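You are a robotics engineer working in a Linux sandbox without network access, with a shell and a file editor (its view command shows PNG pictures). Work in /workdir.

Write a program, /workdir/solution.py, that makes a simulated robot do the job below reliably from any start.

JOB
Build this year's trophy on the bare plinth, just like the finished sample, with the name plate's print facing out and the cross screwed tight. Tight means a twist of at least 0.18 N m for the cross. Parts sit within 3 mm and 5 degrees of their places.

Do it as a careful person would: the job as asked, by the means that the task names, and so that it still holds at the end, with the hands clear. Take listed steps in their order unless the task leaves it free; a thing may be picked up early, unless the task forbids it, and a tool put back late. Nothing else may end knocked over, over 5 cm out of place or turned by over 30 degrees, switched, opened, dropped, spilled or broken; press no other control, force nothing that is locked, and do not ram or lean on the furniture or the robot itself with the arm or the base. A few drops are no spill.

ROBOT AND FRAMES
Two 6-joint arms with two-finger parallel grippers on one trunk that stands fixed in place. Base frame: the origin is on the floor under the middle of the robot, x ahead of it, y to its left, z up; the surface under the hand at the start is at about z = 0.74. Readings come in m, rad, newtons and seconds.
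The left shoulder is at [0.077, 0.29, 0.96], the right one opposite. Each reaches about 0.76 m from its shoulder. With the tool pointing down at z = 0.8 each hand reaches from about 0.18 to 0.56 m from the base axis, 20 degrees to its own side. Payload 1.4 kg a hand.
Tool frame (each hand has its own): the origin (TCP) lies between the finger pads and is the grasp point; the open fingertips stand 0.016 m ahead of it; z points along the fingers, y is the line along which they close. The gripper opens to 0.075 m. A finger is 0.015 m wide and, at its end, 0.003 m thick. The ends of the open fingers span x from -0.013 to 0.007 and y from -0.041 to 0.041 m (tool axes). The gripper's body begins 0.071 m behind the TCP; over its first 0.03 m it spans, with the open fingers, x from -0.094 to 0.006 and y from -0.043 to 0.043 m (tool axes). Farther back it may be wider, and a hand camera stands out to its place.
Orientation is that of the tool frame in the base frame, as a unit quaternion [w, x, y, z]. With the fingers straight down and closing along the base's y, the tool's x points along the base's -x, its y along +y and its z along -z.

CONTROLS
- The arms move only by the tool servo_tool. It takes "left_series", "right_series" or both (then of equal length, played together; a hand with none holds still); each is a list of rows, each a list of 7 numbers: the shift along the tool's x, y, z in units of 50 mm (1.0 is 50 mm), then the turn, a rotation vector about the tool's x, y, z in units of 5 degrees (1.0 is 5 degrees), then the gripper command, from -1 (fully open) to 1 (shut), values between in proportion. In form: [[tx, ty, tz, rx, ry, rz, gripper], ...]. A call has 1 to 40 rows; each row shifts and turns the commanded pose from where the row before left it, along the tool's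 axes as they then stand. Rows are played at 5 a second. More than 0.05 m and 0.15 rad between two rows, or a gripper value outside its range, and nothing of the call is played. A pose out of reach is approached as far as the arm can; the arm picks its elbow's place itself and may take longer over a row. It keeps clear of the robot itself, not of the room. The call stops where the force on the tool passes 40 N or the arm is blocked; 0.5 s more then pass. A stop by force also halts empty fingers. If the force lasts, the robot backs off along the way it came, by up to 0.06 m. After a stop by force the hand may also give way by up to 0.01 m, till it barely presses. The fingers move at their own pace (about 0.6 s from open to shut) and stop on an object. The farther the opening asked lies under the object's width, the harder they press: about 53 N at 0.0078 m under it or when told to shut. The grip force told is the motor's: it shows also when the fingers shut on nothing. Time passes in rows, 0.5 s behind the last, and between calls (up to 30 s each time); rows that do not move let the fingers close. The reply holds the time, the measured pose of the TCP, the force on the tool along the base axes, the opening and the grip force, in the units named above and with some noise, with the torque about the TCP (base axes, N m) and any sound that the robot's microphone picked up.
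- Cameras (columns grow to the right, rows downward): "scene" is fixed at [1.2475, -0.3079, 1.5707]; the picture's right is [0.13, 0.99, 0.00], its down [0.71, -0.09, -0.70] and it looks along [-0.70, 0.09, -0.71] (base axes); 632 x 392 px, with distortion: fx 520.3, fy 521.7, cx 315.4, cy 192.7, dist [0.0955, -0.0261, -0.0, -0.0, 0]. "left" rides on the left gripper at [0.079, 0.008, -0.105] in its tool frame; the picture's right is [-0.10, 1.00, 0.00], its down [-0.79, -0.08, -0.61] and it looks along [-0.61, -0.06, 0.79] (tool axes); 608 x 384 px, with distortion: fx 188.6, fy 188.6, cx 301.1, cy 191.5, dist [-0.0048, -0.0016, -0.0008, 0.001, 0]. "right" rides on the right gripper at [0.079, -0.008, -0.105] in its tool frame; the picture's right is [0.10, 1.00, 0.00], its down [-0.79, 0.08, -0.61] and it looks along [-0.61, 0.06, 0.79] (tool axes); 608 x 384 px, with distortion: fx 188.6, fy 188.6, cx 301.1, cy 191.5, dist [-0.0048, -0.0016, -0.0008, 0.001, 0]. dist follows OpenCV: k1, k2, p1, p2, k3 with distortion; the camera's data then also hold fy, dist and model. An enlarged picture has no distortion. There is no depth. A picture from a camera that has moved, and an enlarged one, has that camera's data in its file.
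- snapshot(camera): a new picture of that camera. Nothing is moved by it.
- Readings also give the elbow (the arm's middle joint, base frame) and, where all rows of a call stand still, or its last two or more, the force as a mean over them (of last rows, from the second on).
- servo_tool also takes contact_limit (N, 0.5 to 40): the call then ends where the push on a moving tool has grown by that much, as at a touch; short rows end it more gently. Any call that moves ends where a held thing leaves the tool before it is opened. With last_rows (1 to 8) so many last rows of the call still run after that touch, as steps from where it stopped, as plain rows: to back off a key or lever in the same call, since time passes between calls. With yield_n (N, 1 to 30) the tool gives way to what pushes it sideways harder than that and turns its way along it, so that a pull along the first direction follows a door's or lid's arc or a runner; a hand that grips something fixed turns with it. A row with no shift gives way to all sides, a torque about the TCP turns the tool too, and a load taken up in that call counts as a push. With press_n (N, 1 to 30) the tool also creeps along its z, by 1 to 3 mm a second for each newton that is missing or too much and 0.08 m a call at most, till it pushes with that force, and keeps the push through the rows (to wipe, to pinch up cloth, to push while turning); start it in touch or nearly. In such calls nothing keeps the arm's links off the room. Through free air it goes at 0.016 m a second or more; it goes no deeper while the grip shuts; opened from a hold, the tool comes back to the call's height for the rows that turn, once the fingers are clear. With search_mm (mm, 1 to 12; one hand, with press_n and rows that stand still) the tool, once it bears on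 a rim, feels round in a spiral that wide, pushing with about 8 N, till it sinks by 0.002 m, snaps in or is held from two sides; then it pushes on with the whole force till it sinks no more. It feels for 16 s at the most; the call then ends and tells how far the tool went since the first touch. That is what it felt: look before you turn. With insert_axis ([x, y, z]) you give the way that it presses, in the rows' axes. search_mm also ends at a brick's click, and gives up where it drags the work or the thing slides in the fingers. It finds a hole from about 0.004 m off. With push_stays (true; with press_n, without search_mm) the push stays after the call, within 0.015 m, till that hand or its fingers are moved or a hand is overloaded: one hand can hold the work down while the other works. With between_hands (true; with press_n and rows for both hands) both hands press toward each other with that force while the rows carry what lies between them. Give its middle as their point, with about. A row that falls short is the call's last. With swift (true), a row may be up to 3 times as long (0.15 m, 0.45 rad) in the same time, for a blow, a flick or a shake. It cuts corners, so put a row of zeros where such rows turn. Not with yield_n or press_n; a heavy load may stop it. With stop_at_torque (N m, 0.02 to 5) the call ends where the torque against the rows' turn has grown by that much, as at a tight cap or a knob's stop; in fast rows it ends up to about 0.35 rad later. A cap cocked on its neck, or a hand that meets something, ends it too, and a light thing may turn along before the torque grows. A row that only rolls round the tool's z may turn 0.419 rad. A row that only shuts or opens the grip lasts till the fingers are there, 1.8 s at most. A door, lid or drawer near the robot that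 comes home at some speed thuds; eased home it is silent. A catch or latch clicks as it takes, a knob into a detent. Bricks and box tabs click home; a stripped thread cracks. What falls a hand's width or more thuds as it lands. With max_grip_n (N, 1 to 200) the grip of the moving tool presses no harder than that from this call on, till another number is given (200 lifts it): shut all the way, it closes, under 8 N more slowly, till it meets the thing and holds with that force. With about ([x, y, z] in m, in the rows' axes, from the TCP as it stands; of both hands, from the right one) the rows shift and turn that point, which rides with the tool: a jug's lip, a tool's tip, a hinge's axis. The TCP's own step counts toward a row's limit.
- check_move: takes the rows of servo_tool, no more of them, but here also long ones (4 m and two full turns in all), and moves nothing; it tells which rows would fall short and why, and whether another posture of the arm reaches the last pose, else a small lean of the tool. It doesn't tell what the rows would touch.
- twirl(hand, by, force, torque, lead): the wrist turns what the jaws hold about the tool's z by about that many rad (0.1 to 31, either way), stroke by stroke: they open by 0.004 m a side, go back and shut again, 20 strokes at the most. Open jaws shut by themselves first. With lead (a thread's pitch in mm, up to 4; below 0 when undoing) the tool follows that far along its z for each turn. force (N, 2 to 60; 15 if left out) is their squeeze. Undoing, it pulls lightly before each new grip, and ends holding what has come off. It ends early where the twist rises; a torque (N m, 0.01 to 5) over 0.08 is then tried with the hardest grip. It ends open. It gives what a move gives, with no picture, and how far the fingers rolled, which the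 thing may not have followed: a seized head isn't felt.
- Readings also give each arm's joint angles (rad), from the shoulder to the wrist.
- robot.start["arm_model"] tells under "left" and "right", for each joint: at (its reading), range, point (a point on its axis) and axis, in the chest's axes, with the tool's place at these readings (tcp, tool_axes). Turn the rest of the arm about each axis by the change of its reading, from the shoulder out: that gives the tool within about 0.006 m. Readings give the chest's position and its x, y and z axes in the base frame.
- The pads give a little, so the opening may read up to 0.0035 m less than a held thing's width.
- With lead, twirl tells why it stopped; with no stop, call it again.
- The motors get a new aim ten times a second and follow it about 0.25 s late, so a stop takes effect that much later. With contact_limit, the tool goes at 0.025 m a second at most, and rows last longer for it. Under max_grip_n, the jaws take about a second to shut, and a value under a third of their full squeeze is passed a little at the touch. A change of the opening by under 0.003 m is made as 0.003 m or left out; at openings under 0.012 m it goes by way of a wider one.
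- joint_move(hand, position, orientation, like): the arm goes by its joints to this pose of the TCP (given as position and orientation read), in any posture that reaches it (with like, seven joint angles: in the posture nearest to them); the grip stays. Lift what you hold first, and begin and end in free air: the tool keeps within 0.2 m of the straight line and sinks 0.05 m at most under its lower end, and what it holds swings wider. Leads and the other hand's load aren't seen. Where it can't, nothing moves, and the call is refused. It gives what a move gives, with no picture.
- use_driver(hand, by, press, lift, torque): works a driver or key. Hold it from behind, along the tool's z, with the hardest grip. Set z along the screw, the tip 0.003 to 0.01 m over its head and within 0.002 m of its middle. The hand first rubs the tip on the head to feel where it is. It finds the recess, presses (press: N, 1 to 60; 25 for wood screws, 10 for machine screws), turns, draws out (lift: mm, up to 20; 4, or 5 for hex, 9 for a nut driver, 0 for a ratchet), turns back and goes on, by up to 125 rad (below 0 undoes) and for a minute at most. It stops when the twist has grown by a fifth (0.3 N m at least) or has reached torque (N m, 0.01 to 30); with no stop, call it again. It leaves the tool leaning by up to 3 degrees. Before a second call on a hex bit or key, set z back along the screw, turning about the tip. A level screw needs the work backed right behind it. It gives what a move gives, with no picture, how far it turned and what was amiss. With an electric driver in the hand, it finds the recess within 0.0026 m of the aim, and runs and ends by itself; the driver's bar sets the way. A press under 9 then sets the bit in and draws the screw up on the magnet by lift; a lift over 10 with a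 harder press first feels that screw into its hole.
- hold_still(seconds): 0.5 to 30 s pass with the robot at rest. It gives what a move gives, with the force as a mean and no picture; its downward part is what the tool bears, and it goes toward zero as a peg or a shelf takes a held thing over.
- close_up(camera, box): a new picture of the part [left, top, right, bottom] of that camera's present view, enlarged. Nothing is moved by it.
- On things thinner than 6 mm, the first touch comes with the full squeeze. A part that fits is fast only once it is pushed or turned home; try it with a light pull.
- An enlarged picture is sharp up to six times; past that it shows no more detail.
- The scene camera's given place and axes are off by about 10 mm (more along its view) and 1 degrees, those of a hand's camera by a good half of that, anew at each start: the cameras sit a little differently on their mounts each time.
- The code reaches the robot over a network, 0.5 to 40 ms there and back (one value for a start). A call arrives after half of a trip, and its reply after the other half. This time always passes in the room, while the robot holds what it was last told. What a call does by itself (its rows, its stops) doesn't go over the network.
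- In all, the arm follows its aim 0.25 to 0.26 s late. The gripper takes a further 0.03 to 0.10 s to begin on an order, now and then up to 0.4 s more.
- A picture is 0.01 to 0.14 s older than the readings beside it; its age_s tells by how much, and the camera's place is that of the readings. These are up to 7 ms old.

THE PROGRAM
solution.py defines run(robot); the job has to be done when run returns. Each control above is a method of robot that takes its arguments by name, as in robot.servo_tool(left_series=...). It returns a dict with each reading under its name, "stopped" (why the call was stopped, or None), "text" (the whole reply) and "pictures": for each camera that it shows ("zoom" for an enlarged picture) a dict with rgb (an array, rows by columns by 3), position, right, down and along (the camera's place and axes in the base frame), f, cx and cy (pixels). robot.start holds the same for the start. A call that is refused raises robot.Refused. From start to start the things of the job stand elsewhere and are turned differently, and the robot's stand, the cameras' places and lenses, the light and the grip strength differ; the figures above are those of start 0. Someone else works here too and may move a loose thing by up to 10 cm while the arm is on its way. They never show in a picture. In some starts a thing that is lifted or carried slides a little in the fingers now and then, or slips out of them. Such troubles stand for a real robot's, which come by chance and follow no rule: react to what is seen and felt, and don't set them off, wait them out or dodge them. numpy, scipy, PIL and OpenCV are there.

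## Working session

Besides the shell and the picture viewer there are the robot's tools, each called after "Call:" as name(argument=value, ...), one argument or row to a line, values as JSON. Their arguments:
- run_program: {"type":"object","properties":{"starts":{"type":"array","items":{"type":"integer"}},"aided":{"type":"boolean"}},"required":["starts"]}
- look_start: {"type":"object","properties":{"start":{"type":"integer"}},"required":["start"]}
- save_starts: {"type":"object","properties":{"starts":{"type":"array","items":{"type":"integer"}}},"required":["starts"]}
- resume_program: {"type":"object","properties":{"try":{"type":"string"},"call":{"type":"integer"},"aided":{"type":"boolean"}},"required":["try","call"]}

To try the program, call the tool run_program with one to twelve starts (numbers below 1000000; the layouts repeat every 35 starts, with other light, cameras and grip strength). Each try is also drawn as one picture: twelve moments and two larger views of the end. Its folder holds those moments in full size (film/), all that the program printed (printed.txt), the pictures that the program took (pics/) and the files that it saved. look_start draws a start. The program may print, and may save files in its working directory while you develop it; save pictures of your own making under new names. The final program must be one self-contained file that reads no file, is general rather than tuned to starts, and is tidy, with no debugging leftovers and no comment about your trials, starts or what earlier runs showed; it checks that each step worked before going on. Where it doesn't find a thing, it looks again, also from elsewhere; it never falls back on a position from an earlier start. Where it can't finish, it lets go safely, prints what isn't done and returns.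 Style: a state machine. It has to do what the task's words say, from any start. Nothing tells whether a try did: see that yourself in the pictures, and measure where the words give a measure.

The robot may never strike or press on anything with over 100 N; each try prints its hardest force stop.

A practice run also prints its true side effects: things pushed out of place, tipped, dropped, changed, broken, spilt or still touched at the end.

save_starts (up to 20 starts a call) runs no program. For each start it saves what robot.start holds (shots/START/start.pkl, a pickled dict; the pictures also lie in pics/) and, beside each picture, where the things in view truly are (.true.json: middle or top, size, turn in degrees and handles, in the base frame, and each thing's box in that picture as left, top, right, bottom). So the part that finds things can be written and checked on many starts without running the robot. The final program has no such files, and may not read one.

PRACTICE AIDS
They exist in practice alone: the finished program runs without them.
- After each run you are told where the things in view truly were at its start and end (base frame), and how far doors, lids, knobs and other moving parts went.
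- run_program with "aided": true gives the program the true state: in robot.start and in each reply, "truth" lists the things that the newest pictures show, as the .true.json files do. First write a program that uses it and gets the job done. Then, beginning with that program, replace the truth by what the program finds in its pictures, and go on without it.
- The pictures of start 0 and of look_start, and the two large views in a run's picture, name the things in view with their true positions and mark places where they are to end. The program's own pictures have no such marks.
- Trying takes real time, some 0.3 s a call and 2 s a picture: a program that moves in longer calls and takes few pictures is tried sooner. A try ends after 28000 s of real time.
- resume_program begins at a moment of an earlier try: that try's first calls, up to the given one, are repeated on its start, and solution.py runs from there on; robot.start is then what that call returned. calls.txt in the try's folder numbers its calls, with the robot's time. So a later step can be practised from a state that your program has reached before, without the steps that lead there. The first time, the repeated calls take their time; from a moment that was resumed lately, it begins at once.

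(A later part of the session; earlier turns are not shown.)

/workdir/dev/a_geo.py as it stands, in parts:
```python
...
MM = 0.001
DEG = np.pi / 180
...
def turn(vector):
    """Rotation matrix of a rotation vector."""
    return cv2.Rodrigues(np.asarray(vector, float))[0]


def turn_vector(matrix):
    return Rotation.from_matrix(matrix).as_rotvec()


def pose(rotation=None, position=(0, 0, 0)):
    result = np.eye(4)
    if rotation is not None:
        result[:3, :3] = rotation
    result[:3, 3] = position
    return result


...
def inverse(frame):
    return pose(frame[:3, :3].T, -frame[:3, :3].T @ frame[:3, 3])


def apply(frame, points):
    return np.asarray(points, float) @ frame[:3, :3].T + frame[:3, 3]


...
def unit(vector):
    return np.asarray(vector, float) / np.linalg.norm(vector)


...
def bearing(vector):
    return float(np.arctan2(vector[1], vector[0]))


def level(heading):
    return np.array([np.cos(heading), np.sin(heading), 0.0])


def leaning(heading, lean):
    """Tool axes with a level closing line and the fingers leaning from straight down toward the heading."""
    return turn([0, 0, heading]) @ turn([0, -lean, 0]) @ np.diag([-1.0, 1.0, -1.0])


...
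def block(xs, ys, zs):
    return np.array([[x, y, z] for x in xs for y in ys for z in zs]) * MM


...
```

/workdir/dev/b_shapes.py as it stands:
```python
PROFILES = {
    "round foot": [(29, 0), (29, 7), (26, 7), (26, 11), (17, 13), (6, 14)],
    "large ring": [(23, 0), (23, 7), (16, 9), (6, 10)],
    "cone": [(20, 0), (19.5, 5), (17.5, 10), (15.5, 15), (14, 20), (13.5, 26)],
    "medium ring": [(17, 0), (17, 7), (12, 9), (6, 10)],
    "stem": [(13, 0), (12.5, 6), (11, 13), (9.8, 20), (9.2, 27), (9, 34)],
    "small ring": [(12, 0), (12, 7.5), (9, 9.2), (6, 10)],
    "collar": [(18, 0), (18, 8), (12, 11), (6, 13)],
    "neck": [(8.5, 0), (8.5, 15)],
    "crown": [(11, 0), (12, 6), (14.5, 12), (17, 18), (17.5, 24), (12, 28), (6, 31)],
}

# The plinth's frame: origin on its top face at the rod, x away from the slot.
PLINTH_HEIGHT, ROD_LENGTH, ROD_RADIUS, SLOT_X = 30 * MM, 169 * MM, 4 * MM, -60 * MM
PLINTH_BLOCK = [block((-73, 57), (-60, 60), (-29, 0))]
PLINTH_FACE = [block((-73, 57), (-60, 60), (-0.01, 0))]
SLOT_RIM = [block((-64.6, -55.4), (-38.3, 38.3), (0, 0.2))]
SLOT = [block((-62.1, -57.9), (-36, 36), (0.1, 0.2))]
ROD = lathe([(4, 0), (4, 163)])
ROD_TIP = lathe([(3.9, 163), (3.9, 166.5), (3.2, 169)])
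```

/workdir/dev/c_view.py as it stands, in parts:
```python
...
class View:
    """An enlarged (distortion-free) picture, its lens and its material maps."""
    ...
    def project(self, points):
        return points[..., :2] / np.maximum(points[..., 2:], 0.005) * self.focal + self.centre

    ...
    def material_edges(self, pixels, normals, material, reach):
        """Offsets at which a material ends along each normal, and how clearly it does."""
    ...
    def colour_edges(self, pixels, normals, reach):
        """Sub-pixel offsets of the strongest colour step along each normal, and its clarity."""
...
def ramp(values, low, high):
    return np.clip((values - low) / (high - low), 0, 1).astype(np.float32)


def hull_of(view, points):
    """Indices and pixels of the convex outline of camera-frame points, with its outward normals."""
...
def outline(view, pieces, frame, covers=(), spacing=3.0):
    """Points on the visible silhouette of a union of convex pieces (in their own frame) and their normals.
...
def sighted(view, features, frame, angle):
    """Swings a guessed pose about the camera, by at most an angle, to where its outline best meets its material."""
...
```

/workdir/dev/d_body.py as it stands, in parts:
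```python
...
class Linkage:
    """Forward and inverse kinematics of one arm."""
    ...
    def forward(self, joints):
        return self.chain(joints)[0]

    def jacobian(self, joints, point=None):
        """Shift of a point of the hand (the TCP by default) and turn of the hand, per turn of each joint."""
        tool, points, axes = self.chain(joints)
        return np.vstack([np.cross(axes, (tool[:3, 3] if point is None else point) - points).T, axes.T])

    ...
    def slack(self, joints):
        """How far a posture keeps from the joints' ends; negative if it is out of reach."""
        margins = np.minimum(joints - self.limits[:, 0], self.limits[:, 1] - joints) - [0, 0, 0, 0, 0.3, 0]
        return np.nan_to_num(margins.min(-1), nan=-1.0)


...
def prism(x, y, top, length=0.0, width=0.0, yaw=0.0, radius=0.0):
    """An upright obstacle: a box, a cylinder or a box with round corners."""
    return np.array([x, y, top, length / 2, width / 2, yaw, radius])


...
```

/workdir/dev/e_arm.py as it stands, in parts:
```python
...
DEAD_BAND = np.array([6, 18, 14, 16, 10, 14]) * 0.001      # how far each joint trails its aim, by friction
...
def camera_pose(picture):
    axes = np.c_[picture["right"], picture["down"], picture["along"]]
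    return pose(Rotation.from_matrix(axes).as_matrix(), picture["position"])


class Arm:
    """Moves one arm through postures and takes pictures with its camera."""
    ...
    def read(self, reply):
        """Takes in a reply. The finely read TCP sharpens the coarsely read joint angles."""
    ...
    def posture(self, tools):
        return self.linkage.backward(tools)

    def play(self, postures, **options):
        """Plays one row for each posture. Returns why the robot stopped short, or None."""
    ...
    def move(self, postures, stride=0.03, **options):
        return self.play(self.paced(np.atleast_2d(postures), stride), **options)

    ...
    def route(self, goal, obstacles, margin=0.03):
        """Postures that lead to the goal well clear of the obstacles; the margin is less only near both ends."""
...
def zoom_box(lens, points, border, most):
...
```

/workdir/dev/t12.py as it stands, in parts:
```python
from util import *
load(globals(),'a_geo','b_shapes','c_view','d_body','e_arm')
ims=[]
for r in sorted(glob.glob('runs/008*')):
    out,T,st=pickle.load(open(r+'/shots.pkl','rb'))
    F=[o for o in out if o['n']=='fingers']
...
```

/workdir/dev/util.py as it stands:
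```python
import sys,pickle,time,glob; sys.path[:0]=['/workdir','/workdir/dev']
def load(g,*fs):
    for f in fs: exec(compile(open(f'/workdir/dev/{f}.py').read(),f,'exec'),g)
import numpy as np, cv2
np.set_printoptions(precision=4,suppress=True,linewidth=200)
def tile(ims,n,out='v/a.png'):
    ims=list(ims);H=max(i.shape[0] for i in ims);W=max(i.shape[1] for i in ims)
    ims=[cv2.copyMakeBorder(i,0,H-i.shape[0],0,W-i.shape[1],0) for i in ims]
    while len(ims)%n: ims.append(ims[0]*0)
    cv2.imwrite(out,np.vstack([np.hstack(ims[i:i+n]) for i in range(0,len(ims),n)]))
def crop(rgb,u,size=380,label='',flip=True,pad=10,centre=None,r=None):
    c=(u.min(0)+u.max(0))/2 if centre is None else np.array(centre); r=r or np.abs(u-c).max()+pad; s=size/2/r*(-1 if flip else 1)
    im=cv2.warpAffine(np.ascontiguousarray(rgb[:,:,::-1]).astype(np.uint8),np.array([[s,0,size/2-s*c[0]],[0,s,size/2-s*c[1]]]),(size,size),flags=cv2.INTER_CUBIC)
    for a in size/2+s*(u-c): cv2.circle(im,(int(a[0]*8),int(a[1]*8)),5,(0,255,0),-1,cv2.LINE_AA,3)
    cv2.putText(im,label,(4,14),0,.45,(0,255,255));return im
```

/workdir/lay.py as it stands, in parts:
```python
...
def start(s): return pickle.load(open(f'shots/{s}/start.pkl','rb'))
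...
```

View /workdir/v/a.png

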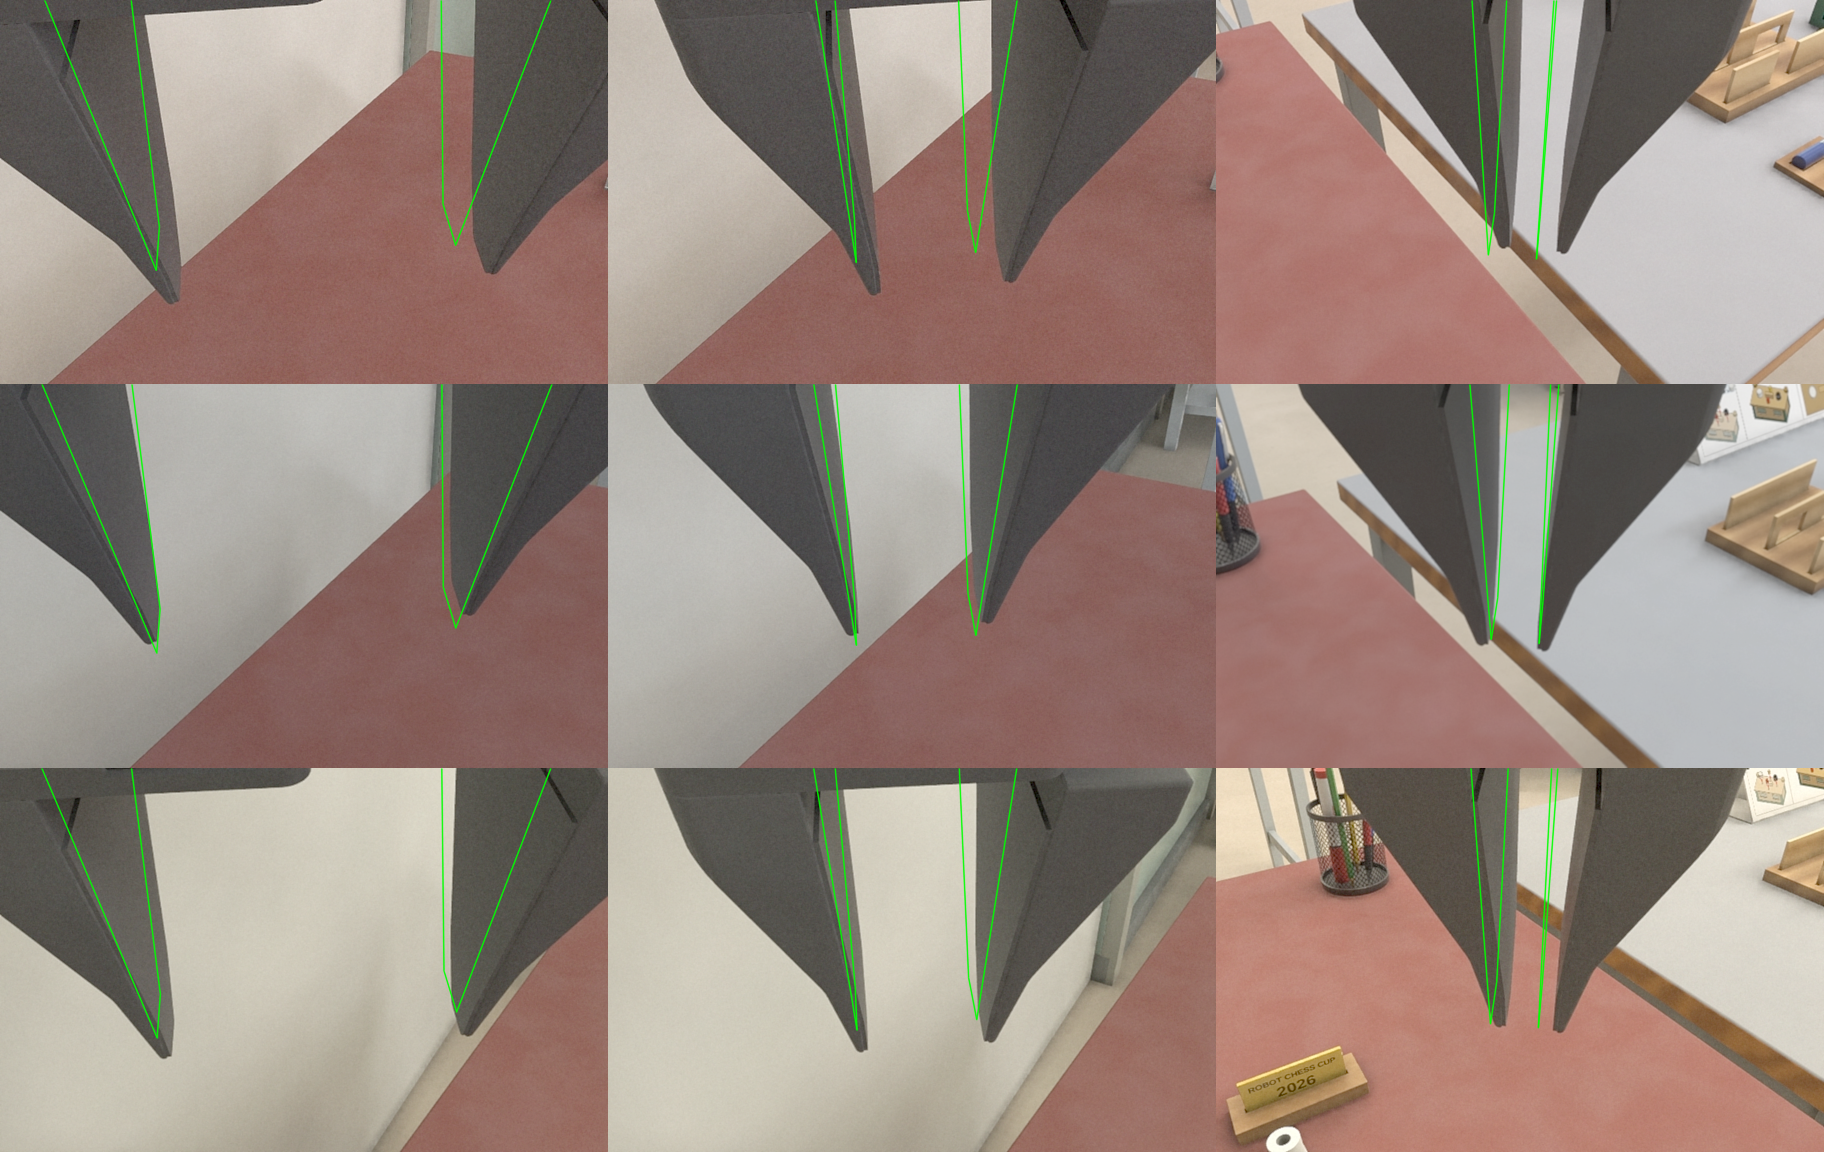

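```bash
cd /workdir && cat > dev/t13.py <<'EOF'
from util import *
load(globals(),'a_geo','b_shapes','c_view','d_body','e_arm')
def pieces(p,w):
    # sections: z, xlow, xhigh, thickness
    S=[(16,p[0],7,p[1]),(p[2],p[3],7,p[4]),(p[5],p[6],7,p[7]),(-35,p[8],7,p[9])]
    out=[]
    for s in(-1,1):
        for a,b in zip(S,S[1:]):
            out.append(np.vstack([block(c[1:3],(s*w/2/MM,s*(w/2/MM+c[3])),(c[0],)) for c in(a,b)]))
    return out
p=np.array([-6,2.5,0,-18,5.,-15,-30,12,-48,19.])
sets=[]
for r in sorted(glob.glob('runs/008*')):
    out,T,st=pickle.load(open(r+'/shots.pkl','rb'))
    for side in('left','right'):
        F=[o for o in out if o['n']=='fingers' and o['side']==side][:4]
        V=[View(o['pic']) for o in F]
        for v in V:
            g=v.rgb[...,0];v.maps['dark']=ramp(-cv2.GaussianBlur(g,(0,0),.8),-135,-105)
        G=inverse(F[0]['mount'])
        G=sighted(V[0],[(pieces(p,F[0]['w']),'dark')],G,.14)
        sets.append([F,V,G])
def cut(P,N): k=P[:,2]>-.028; return P[k],N[k]
for it,reach in enumerate((25,12,6,-4,-3,-2,-2)):
    M=[]
    for F,V,G in sets:
        for o,v in zip(F,V):
            P,N=cut(*outline(v,pieces(p,o['w']),G));u=v.project(apply(G,P))
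            off,w=v.material_edges(u,N,'dark',reach) if reach>0 else v.colour_edges(u,N,-reach)
            M.append((u+off[:,None]*N)[w>.4])
    def res(x):
        R=[];k=0
        for j,(F,V,G) in enumerate(sets):
            G2=G@pose(turn(x[10+6*j+3:10+6*j+6]*.01),x[10+6*j:10+6*j+3]*MM)
            for o,v in zip(F,V):
                d=[]
                for pc in pieces(x[:10],o['w']):
                    _,c,n,l=hull_of(v,apply(G2,pc));d.append((M[k]@n.T-(c*n).sum(1)).max(1))
                R.append(np.min(d,0)/3);k+=1
            E=inverse(F[0]['mount'])@np.eye(4);E=inverse(G2)@E
            E=inverse(F[0]['mount'])@inverse(G2)
            R.append(np.r_[E[:3,3]/.006,turn_vector(E[:3,:3])/.01])
        return np.concatenate(R+[(x[:10]-p)/5])
    s=least_squares(res,np.r_[p,np.zeros(36)],loss='soft_l1',f_scale=.2 if reach<0 else 1,max_nfev=15);p=s.x[:10]
    for j,S in enumerate(sets): S[2]=S[2]@pose(turn(s.x[10+6*j+3:10+6*j+6]*.01),s.x[10+6*j:10+6*j+3]*MM)
    print(reach,p.round(2),np.median(np.abs(s.fun))*3)
ims=[]
for F,V,G in sets:
    E=inverse(F[0]['mount'])@inverse(G);print(E[:3,3]/MM,turn_vector(E[:3,:3])/MM)
    for k in(0,2):
        v=V[k];u=v.project(apply(G,cut(*outline(v,pieces(p,F[k]['w']),G,spacing=4))[0]))
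        ims.append(crop(255*(v.rgb/255)**.6,u,450,centre=v.project(apply(G,[7,F[k]['w']/2,.0]*np.array([MM,1,1])))+[0,20],r=70))
tile(ims,4)
EOF
time python3 dev/t13.py
```

```text
25 [ -5.76   2.81  -6.67 -23.02   6.81 -12.62 -25.07   8.01 -38.56  17.3 ] 0.6077160912734882
12 [ -5.96   2.81  -6.48 -22.46   6.78 -12.21 -24.75   7.89 -37.87  17.32] 0.3550557395356009
6 [ -5.21   2.85  -2.14 -19.81   6.   -11.59 -24.4    7.65 -37.95  17.3 ] 0.306471014456406
-4 [ -4.27   2.78   0.98 -17.49   5.38 -11.35 -24.69   7.56 -38.09  17.28] 0.23298263133058586
-3 [ -4.09   2.79   1.78 -16.86   5.26 -11.3  -24.63   7.56 -38.24  17.31] 0.21693600380939415
-2 [ -4.09   2.78   1.78 -16.82   5.25 -11.29 -24.59   7.56 -38.27  17.34] 0.20069120598438417
-2 [ -4.09   2.78   1.79 -16.82   5.25 -11.28 -24.58   7.56 -38.29  17.34] 0.20247189673253277
[5.7254 7.2967 3.4926] [1.2567 3.9198 6.0017]
[ 5.2925  0.8436 -4.9747] [13.0919  0.6412 -1.8023]
[ 1.0355 -1.1504  3.4264] [14.5409 -1.729   5.5495]
[-0.5583  2.8837  1.8962] [11.4682  0.0632 -1.3433]
[ 1.7443  5.9713 -4.7566] [ -1.3715   6.4779 -14.3417]
[ 2.9109  2.7255 -4.3811] [ 9.0147  7.0674 -9.1332]
real	0m45.810s
user	0m54.223s
sys	0m0.356s
```

View /workdir/v/a.png

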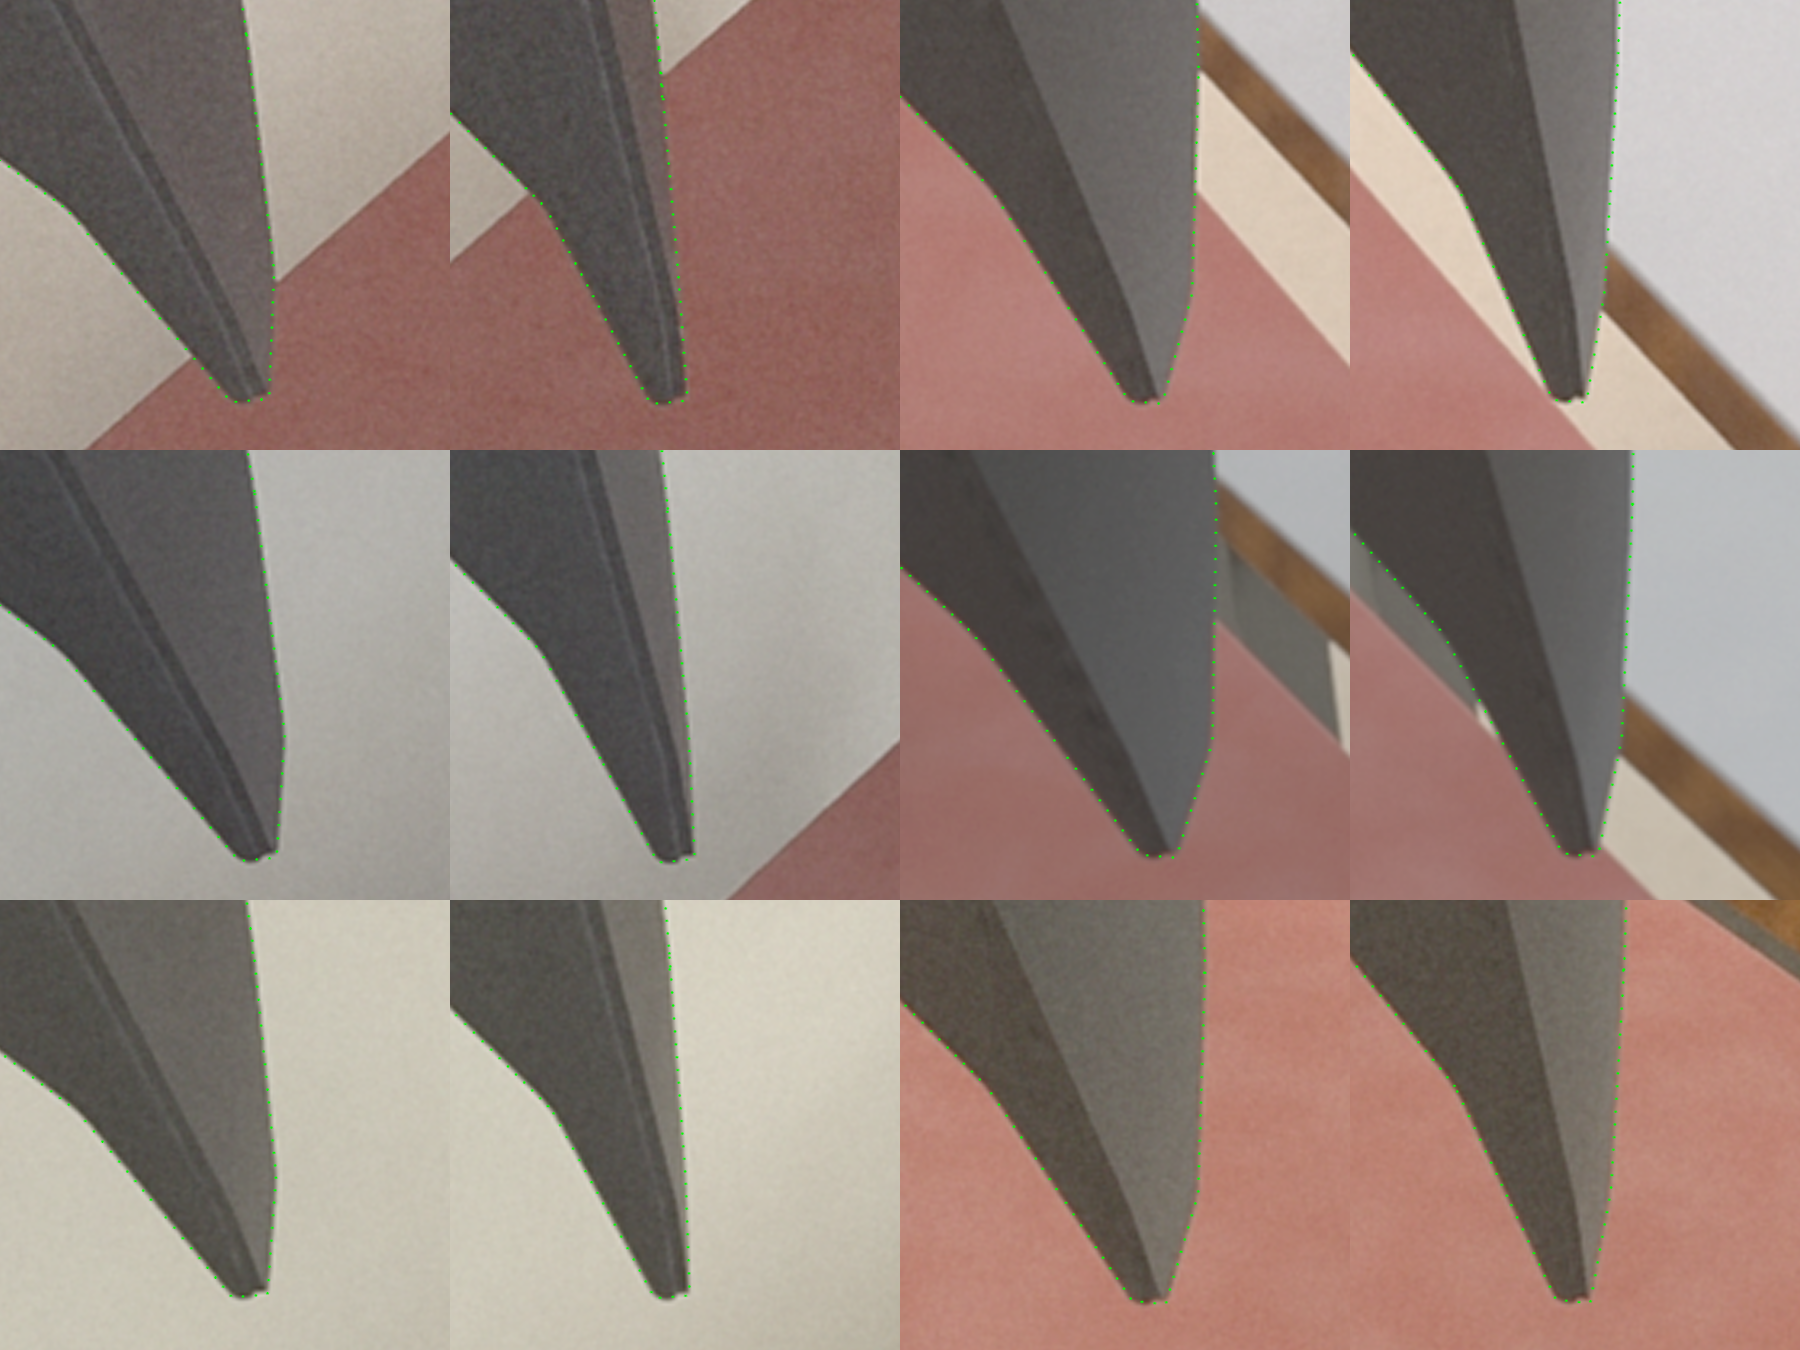

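```bash
cd /workdir && cat > dev/t14.py <<'EOF'
from util import *
load(globals(),'a_geo','b_shapes','c_view','d_body','e_arm')
ims=[];S=[]
for r in sorted(glob.glob('runs/008*')):
    out,T,st=pickle.load(open(r+'/shots.pkl','rb'))
    for o in out:
        if o['n'] in PROFILES or o['n'] in('cross','name plate'):
            c=np.array(T[o['n']]['centre']);C=camera_pose(o['pic']);S.append((o['n'],np.arcsin(unit(C[:3,3]-c)[2]),o,c,T[o['n']]))
for n in list(PROFILES)+['cross']:
    L=sorted([s for s in S if s[0]==n],key=lambda s:s[1]);print(n,np.round([s[1]/DEG for s in L]))
    for s in (L[0],L[len(L)//2]):
        o=s[2];v=View(o['pic']);m=(1-v.maps['table']>.5).astype(np.uint8);k,lab,stt,cen=cv2.connectedComponentsWithStats(cv2.morphologyEx(m,cv2.MORPH_OPEN,np.ones((5,5))))
        p=apply(inverse(camera_pose(o['pic'])),s[3]);u=v.project(p);j=1+np.argmin(np.linalg.norm(cen[1:]-u,axis=1)+1e3*(stt[1:,4]<1500))
        ims.append(crop(255*(v.rgb/255)**.7,np.zeros((0,2)),360,'%s %.0f'%(n,s[1]/DEG),centre=cen[j],r=max(s[4]['size'])*.7*v.focal/p[2]))
tile(ims,5)
EOF
python3 dev/t14.py
```

```text
round foot [20. 21. 23. 31. 39. 39. 43. 54. 57.]
large ring [21. 21. 23. 28. 31. 37. 57. 63. 66.]
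cone [19. 19. 24. 30. 35. 54. 64. 66.]
medium ring [22. 32. 37. 47. 61. 63.]
stem [20. 21. 23. 25. 37. 41. 48. 54. 57.]
small ring [21. 22. 24. 30. 35. 37. 51. 51. 54.]
collar [18. 21. 24. 32. 36. 39. 50. 55. 59.]
neck [18. 21. 30. 32. 38. 57. 60. 65.]
crown [18. 19. 22. 26. 29. 33. 57. 59. 64.]
cross [19. 23. 23. 28. 36. 40. 47. 50. 59.]
```

View /workdir/v/a.png

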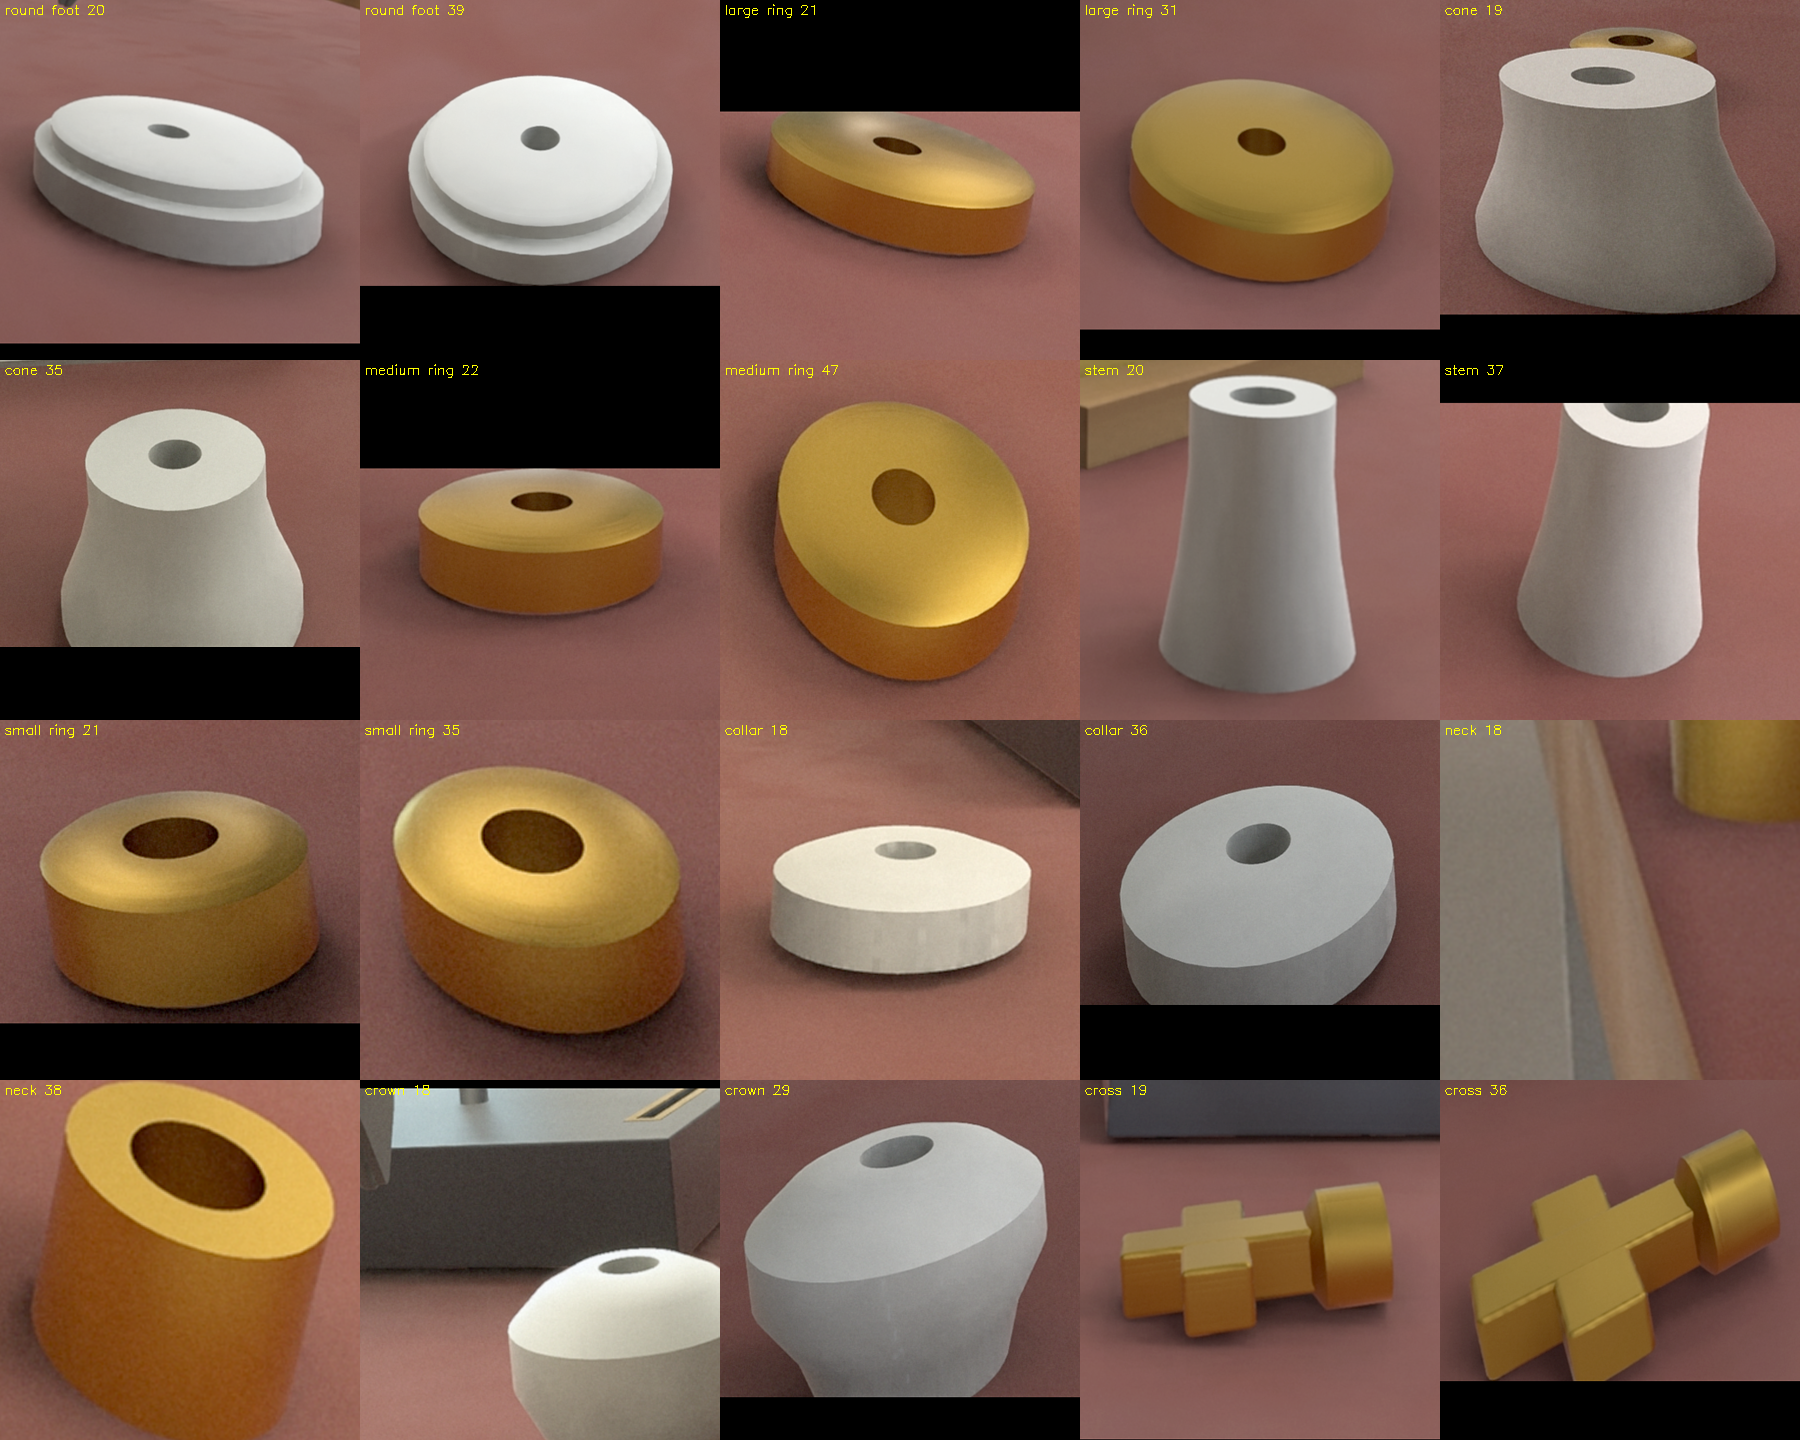

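```bash
cd /workdir && cat > dev/x_common.py <<'EOF'

import pickle
np.set_printoptions(precision=4,suppress=True,linewidth=200)
def obstacles(T):
    O=[prism(.55,0,.74,1.2,1.6)]
    for n,t in T.items():
        x,y,z=t['centre'];s=t['size'];yaw=t['yaw']*DEG
        if n in('bare plinth','finished trophy'):
            O+=[prism(x,y,.77 if n[0]=='b' else .8,s[0],s[1],yaw),prism(x+.01*np.cos(yaw+np.pi/2),y+.01*np.sin(yaw+np.pi/2),t['foot_top_z'][1],radius=.004 if n[0]=='b' else .025)]
        elif n=='cross': O.append(prism(x,y,.76,radius=.022))
        elif n in PROFILES: O.append(prism(x,y,t['foot_top_z'][1],radius=s[0]/2))
        else: O.append(prism(x,y,t['foot_top_z'][1],s[0],s[1],yaw))
    return O
def parkq(A):
    sg=np.sign(A.linkage.base[1])
    return A.posture(pose(leaning(sg*.7,.3),(0.26,sg*.47,0.98)))
EOF
cat > dev/e5.py <<'EOF'
def run(robot):
    As=[Arm(robot,h) for h in('left','right')];T={t['name']:t for t in robot.start['truth']};O=obstacles(T);out=[]
    def go(A,q):
        st=A.move(A.route(q,O));A.play([A.aim]*2)
    for A in As: go(A,parkq(A))
    pc=np.array(T['bare plinth']['centre']);A=As[1];b=A.linkage.base
    h=bearing(pc-b);p=np.array([pc[0],pc[1],.90])-.11*level(h)
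    q0=A.posture(pose(leaning(h,.6),p));print(q0,A.linkage.slack(q0))
    go(A,q0)
    P=np.array([[pc[0]-.052,pc[1],.77]])
    box=zoom_box(A.lens,apply(inverse(A.camera),P),1,5)
    for j in range(6):
        amp=DEAD_BAND[j]*1.6+.006;n=20
        seq=np.r_[np.linspace(0,amp,n//2+1)[1:],np.linspace(amp,-amp,n+1)[1:],np.linspace(-amp,amp/2,3*n//4+1)[1:]]
        for i,d in enumerate(seq):
            q=q0.copy();q[j]+=d;A.play([q])
            e=dict(j=j,aim=A.aim.copy(),q=A.joints.copy(),F=A.force,t=A.reply['time'],T=A.reply['right_ft_torque'])
            if i%3==0:
                r=robot.close_up(camera='right',box=box);e['pic']=r['pictures']['zoom']
            out.append(e)
        A.play([q0])
    for k in range(4):
        A.read(robot.hold_still(seconds=5));print(A.joints-A.aim)
    pickle.dump((out,T,robot.start,P),open('shots.pkl','wb'))
EOF
cat > mk.sh <<'EOF'
#!/bin/bash
# usage: mk.sh file...   (dev files after the library)
cd /workdir/dev && cat a_geo.py b_shapes.py c_view.py d_body.py e_arm.py $(for f in "$@"; do echo $f.py; done) > ../solution.py && python3 -m py_compile ../solution.py && rm -rf ../__pycache__
EOF
chmod +x mk.sh; ./mk.sh x_common e5
```

```text
(no output)
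```

Call:
run_program(
  starts=[1],
  aided=true,
)

```text
start 1: the program ran to its end; ended at 235 s after 376 calls; force stops 0; side effects: none; picture: runs/009_start1/film.png
truly, at the start (base frame, m): round foot middle [0.336, -0.229, 0.747], turned 10.0 degrees; large ring middle [0.239, -0.11, 0.745], turned -56.0 degrees; cone middle [0.274, 0.227, 0.753], turned 137.0 degrees; medium ring middle [0.553, -0.033, 0.745], turned 83.0 degrees; stem middle [0.251, 0.115, 0.757], turned 72.0 degrees; small ring middle [0.399, 0.208, 0.745], turned -176.0 degrees; collar middle [0.532, 0.142, 0.747], turned 3.0 degrees; neck middle [0.449, -0.253, 0.747], turned -14.0 degrees; crown middle [0.468, 0.121, 0.756], turned 98.0 degrees; name plate middle [0.534, -0.293, 0.76], turned -98.0 degrees; cross middle [0.262, -0.228, 0.748], turned 128.0 degrees; bare plinth middle [0.37, -0.01, 0.84], turned -90.0 degrees; plate holder middle [0.534, -0.293, 0.746], turned -98.0 degrees; sample sign middle [0.603, 0.28, 0.76], turned -90.0 degrees; finished trophy middle [0.676, 0.052, 0.857], turned -122.0 degrees
truly, at the end (base frame, m): round foot middle [0.336, -0.229, 0.747], turned 10.0 degrees; large ring middle [0.239, -0.11, 0.745], turned -56.0 degrees; cone middle [0.274, 0.227, 0.753], turned 137.0 degrees; medium ring middle [0.553, -0.033, 0.745], turned 83.0 degrees; stem middle [0.251, 0.115, 0.757], turned 72.0 degrees; small ring middle [0.399, 0.208, 0.745], turned -176.0 degrees; collar middle [0.532, 0.142, 0.747], turned 3.0 degrees; neck middle [0.449, -0.253, 0.747], turned -14.0 degrees; crown middle [0.468, 0.121, 0.756], turned 98.0 degrees; name plate middle [0.534, -0.293, 0.76], turned -98.0 degrees; cross middle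 [0.262, -0.228, 0.748], turned 128.0 degrees; bare plinth middle [0.37, -0.01, 0.84], turned -90.0 degrees; plate holder middle [0.534, -0.293, 0.746], turned -98.0 degrees; finished trophy middle [0.676, 0.052, 0.857], turned -122.0 degrees
[ 0.7522 -0.1415  2.3525  0.3306  1.5708 -0.    ] 0.7018620147317813
[-0.0007 -0.0049  0.0127 -0.0098 -0.0035 -0.002 ]
[-0.0007 -0.0049  0.0127 -0.0098 -0.0035 -0.002 ]
[-0.0007 -0.0049  0.0127 -0.0098 -0.0035 -0.002 ]
[-0.0007 -0.0049  0.0127 -0.0098 -0.0035 -0.002 ]
```

```bash
cd /workdir && python3 -c "import matplotlib; print(matplotlib.__version__)"; cat > dev/t15.py <<'EOF'
from util import *
load(globals(),'a_geo','b_shapes','c_view','d_body','e_arm')
out,T,st,P=pickle.load(open('runs/009_start1/shots.pkl','rb'))
L=Linkage(st['arm_model']['right'],np.array(st['chest position']))
ims=[]
for j in range(6):
    E=[e for e in out if e['j']==j];q0=E[0]['q'];a=np.array([e['aim'] for e in E]);q=np.array([e['q'] for e in E])
    a0=a[:,(j+1)%6]*0+(a[0,j]-(a[1,j]-a[0,j]))
    Pic=[e for e in E if 'pic' in e];g=lambda e:cv2.GaussianBlur(e['pic']['rgb'][...,1].astype(np.float32),(0,0),1.5)
    # true motion of the joint from the picture shift
    def px(C): c=apply(inverse(C),P[0]);return c[:2]/c[2]*Pic[0]['pic']['f']
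    mount=inverse(L.forward(Pic[0]['q']))@camera_pose(Pic[0]['pic'])
    dq=np.zeros(6);dq[j]=.001;sl=px(L.forward(Pic[0]['q']+dq)@mount)-px(L.forward(Pic[0]['q'])@mount)
    rows=[]
    for e in Pic:
        (dx,dy),_=cv2.phaseCorrelate(g(Pic[0]),g(e),cv2.createHanningWindow((608,384),cv2.CV_32F))
        Wm=np.array([[1,0,dx],[0,1,dy]],np.float32);_,Wm=cv2.findTransformECC(g(Pic[0]),g(e),Wm,cv2.MOTION_AFFINE)
        s=Wm@[304,192,1]-[304,192];pred=px(camera_pose(e['pic']))-px(camera_pose(Pic[0]['pic']))
        rows.append([(e['aim'][j]-e['q'][j])*1e3,(e['q'][j]-Pic[0]['q'][j])*1e3,(s-pred)@sl/(sl@sl)])
    print('J',j,'px/mrad',sl)
    print(' aim ',np.round((a[:,j]-a0)*1e3).astype(int).tolist())
    print(' q   ',np.round((q[:,j]-a0)*1e3,1).tolist())
    print(' other moved',np.round(np.ptp(q,axis=0)*1e3,1))
    R=np.array(rows);print(' lag ',R[:,0].round(1).tolist());print(' move',R[:,1].round(1).tolist());print(' err ',R[:,2].round(1).tolist())
    F=np.array([np.r_[e['F'],e['T']] for e in E]);tau=F@L.jacobian(q0)
    print(' tau/lag',np.polyfit((a-q)[:,j],tau[:,j],1),np.std(tau[:,j]-np.polyval(np.polyfit((a-q)[:,j],tau[:,j],1),(a-q)[:,j])))
EOF
python3 dev/t15.py
```

```text
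J 0 px/mrad [-1.5148 -0.0368]
 aim  [2, 3, 5, 6, 8, 9, 11, 12, 14, 16, 14, 12, 11, 9, 8, 6, 5, 3, 2, 0, -2, -3, -5, -6, -8, -9, -11, -12, -14, -16, -14, -12, -11, -9, -8, -6, -5, -3, -2, 0, 2, 3, 5, 6, 8]
 q    [-4.7, 0.3, 1.7, 1.8, 3.9, 4.7, 7.9, 10.5, 11.0, 11.0, 11.0, 11.0, 10.8, 10.8, 9.1, 9.1, 7.7, 7.6, 5.9, 5.9, 5.8, 5.8, 3.5, 3.5, 2.8, 0.4, -3.0, -3.3, -8.3, -8.4, -8.4, -7.9, -7.6, -7.6, -5.2, -4.8, -4.8, -3.2, -5.3, -4.5, -4.4, -3.5, -3.0, -1.9, -0.0]
 other moved [19.4  2.5  7.4  4.6  7.3  2.1]
 lag  [6.2, 4.4, 3.0, 4.6, 0.1, -2.9, -4.3, -8.9, -10.6, -9.2, -5.6, -1.7, 0.2, 4.5, 7.7]
 move [0.0, 6.5, 12.6, 15.7, 15.5, 13.8, 10.6, 10.4, 7.5, 1.4, -3.7, -2.9, -0.1, 0.2, 1.7]
 err  [0.0, -0.5, -1.7, -0.3, 0.3, 2.0, 5.2, 5.6, 5.9, 5.8, 5.4, 4.4, 0.8, -1.0, -2.0]
 tau/lag [-23.7493  -0.025 ] 0.18703587690063975
J 1 px/mrad [-0.166   1.6755]
 aim  [3, 7, 10, 14, 17, 21, 24, 28, 31, 35, 31, 28, 24, 21, 17, 14, 10, 7, 3, 0, -3, -7, -10, -14, -17, -21, -24, -28, -31, -35, -31, -28, -24, -21, -17, -14, -10, -7, -3, 0, 3, 7, 10, 14, 17]
 q    [0.8, 0.6, 0.9, 8.2, 8.5, 8.5, 11.8, 13.4, 19.5, 20.0, 21.2, 21.2, 21.2, 20.9, 20.9, 20.7, 20.5, 19.9, 20.5, 15.0, 14.7, 7.2, 5.6, -0.8, -7.2, -7.2, -7.8, -14.6, -16.2, -22.5, -25.5, -25.5, -25.4, -25.1, -24.8, -24.1, -23.9, -23.8, -19.0, -15.3, -14.9, -10.1, -6.7, -6.4, -2.0]
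 other moved [ 3.4 46.7  6.5  7.3  2.6  2.2]
 lag  [2.7, 5.7, 12.6, 14.8, 3.1, -6.7, -17.0, -14.2, -10.2, -13.3, -5.8, 4.2, 13.5, 15.3, 17.1]
 move [0.0, 7.4, 11.0, 19.3, 20.5, 19.9, 19.7, 6.5, -8.0, -15.3, -26.3, -25.9, -24.7, -16.1, -7.4]
 err  [-0.0, -0.7, -1.0, -1.6, 0.5, 1.0, 1.4, 2.6, 1.5, 0.9, -0.9, -0.4, -0.9, -0.3, 0.2]
 tau/lag [-9.82   -0.0851] 0.18819387915027563
J 2 px/mrad [-0.3943  2.4963]
 aim  [3, 6, 9, 11, 14, 17, 20, 23, 26, 28, 26, 23, 20, 17, 14, 11, 9, 6, 3, 0, -3, -6, -9, -11, -14, -17, -20, -23, -26, -28, -26, -23, -20, -17, -14, -11, -9, -6, -3, 0, 3, 6, 9, 11, 14]
 q    [5.0, 5.7, 9.1, 16.1, 16.2, 16.2, 22.6, 22.8, 28.2, 28.4, 28.5, 28.5, 28.5, 28.4, 28.4, 28.2, 28.1, 28.0, 27.1, 27.0, 23.5, 21.9, 16.2, 15.9, 13.4, 9.0, 5.9, 4.0, 3.8, -2.8, -3.0, -3.1, -3.1, -3.1, -3.1, -3.1, -3.1, -2.9, -2.9, -1.2, 0.3, 0.4, 6.1, 10.5, 11.0]
 other moved [ 5.3  2.1 31.6  1.4  2.5  2.3]
 lag  [-2.2, -4.7, -2.7, -0.0, -8.6, -16.8, -24.3, -27.6, -27.6, -26.7, -22.5, -13.9, -5.4, 1.2, 2.4]
 move [0.0, 11.1, 17.6, 23.4, 23.5, 23.2, 22.1, 16.9, 8.4, -1.0, -8.0, -8.1, -8.1, -6.2, 1.1]
 err  [-0.0, 0.8, 0.8, 1.2, 1.3, 1.4, 1.0, 1.3, 0.8, 0.8, 0.1, -0.1, -0.2, 0.0, -0.1]
 tau/lag [-65.5422  -0.7941] 0.3521573712759792
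J 3 px/mrad [-0.3     1.4707]
 aim  [3, 6, 9, 13, 16, 19, 22, 25, 28, 32, 28, 25, 22, 19, 16, 13, 9, 6, 3, 0, -3, -6, -9, -13, -16, -19, -22, -25, -28, -32, -28, -25, -22, -19, -16, -13, -9, -6, -3, 0, 3, 6, 9, 13, 16]
 q    [-0.7, -0.7, -0.7, -0.6, 1.2, 1.3, 1.7, 4.6, 8.2, 8.4, 8.4, 8.4, 9.8, 9.6, 9.7, 9.6, 9.5, 9.5, 8.6, 8.4, 7.9, 6.1, -0.9, -2.9, -3.0, -10.9, -12.2, -12.4, -22.8, -21.6, -21.5, -22.9, -21.7, -23.0, -21.6, -21.6, -21.5, -21.8, -21.8, -21.8, -18.1, -14.6, -14.6, -9.8, -9.3]
 other moved [ 4.4  1.9  1.2 32.8  2.7  2.1]
 lag  [3.9, 13.2, 20.4, 23.2, 12.4, 3.1, -5.4, -12.4, -12.8, -12.9, -6.9, 4.1, 12.0, 21.8, 24.1]
 move [0.0, 0.1, 2.5, 9.2, 10.5, 10.3, 9.3, 6.8, -2.2, -11.6, -20.8, -22.3, -20.7, -21.0, -13.8]
 err  [-0.0, -0.3, -0.8, -1.0, -0.9, -0.3, 0.6, 1.0, -0.4, -0.4, -1.7, -1.9, -2.0, -2.8, -1.8]
 tau/lag [-7.454 -0.016] 0.16231935477707513
J 4 px/mrad [1.2209 0.1567]
 aim  [2, 4, 7, 9, 11, 13, 15, 18, 20, 22, 20, 18, 15, 13, 11, 9, 7, 4, 2, 0, -2, -4, -7, -9, -11, -13, -15, -18, -20, -22, -20, -18, -15, -13, -11, -9, -7, -4, -2, 0, 2, 4, 7, 9, 11]
 q    [-1.6, -0.3, -0.4, -0.4, -1.7, -0.1, 5.7, 4.9, 4.9, 15.7, 15.5, 15.9, 14.4, 13.9, 15.6, 15.6, 13.8, 10.2, 8.7, 9.3, 9.3, 6.4, 6.4, 4.5, 3.2, 1.9, -0.1, -3.8, -6.6, -8.8, -8.8, -10.4, -10.5, -10.9, -9.5, -11.0, -10.9, -9.1, -7.5, -8.7, -9.3, -8.8, -6.8, -2.3, -2.3]
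 other moved [ 5.4  2.7  2.   1.3 26.9  0.3]
 lag  [3.8, 9.2, 9.7, 6.3, 1.0, -6.8, -6.5, -10.8, -14.2, -13.8, -11.0, -2.3, 4.3, 8.7, 13.4]
 move [0.0, 1.2, 7.3, 17.3, 16.0, 17.2, 10.3, 8.0, 4.8, -2.2, -7.2, -9.3, -9.3, -7.1, -5.2]
 err  [-0.0, -1.3, -0.6, -0.6, -0.5, 3.2, 3.1, 3.0, 3.9, 3.8, 2.7, 0.9, -1.1, -1.3, -2.4]
 tau/lag [-2.1358  0.0099] 0.07495571583787278
J 5 px/mrad [-0.1886 -0.1624]
 aim  [3, 6, 9, 11, 14, 17, 20, 23, 26, 28, 26, 23, 20, 17, 14, 11, 9, 6, 3, 0, -3, -6, -9, -11, -14, -17, -20, -23, -26, -28, -26, -23, -20, -17, -14, -11, -9, -6, -3, 0, 3, 6, 9, 11, 14]
 q    [3.0, 3.0, 3.0, 3.1, 5.1, 5.1, 10.1, 12.1, 12.1, 12.0, 12.0, 12.0, 11.9, 11.9, 12.1, 12.0, 12.0, 12.1, 12.2, 9.1, 9.1, 7.0, 3.2, 3.0, 3.0, -7.0, -8.9, -8.9, -10.1, -10.1, -10.1, -10.1, -10.1, -10.1, -10.0, -9.9, -9.9, -9.0, -9.0, -9.0, -9.0, -2.1, -2.0, -1.9, -2.1]
 other moved [ 3.5  1.4  1.   1.2  2.  22.3]
 lag  [-0.2, 8.2, 9.8, 16.4, 8.0, -0.6, -9.3, -12.7, -17.2, -13.8, -15.5, -6.9, 1.4, 9.0, 10.5]
 move [0.0, 0.1, 7.1, 8.9, 8.9, 8.9, 9.1, 4.0, -0.1, -11.9, -13.1, -13.2, -13.0, -12.0, -5.1]
 err  [0.0, -3.2, -3.5, -5.2, -9.9, -5.5, -7.0, 2.0, -1.0, -4.8, -6.6, -6.5, -6.9, -12.5, -3.9]
 tau/lag [-3.3501 -0.0039] 0.027712585962856983Traceback (most recent call last):
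  File "<string>", line 1, in <module>
    import matplotlib; print(matplotlib.__version__)
    ^^^^^^^^^^^^^^^^^
ModuleNotFoundError: No module named 'matplotlib'
```

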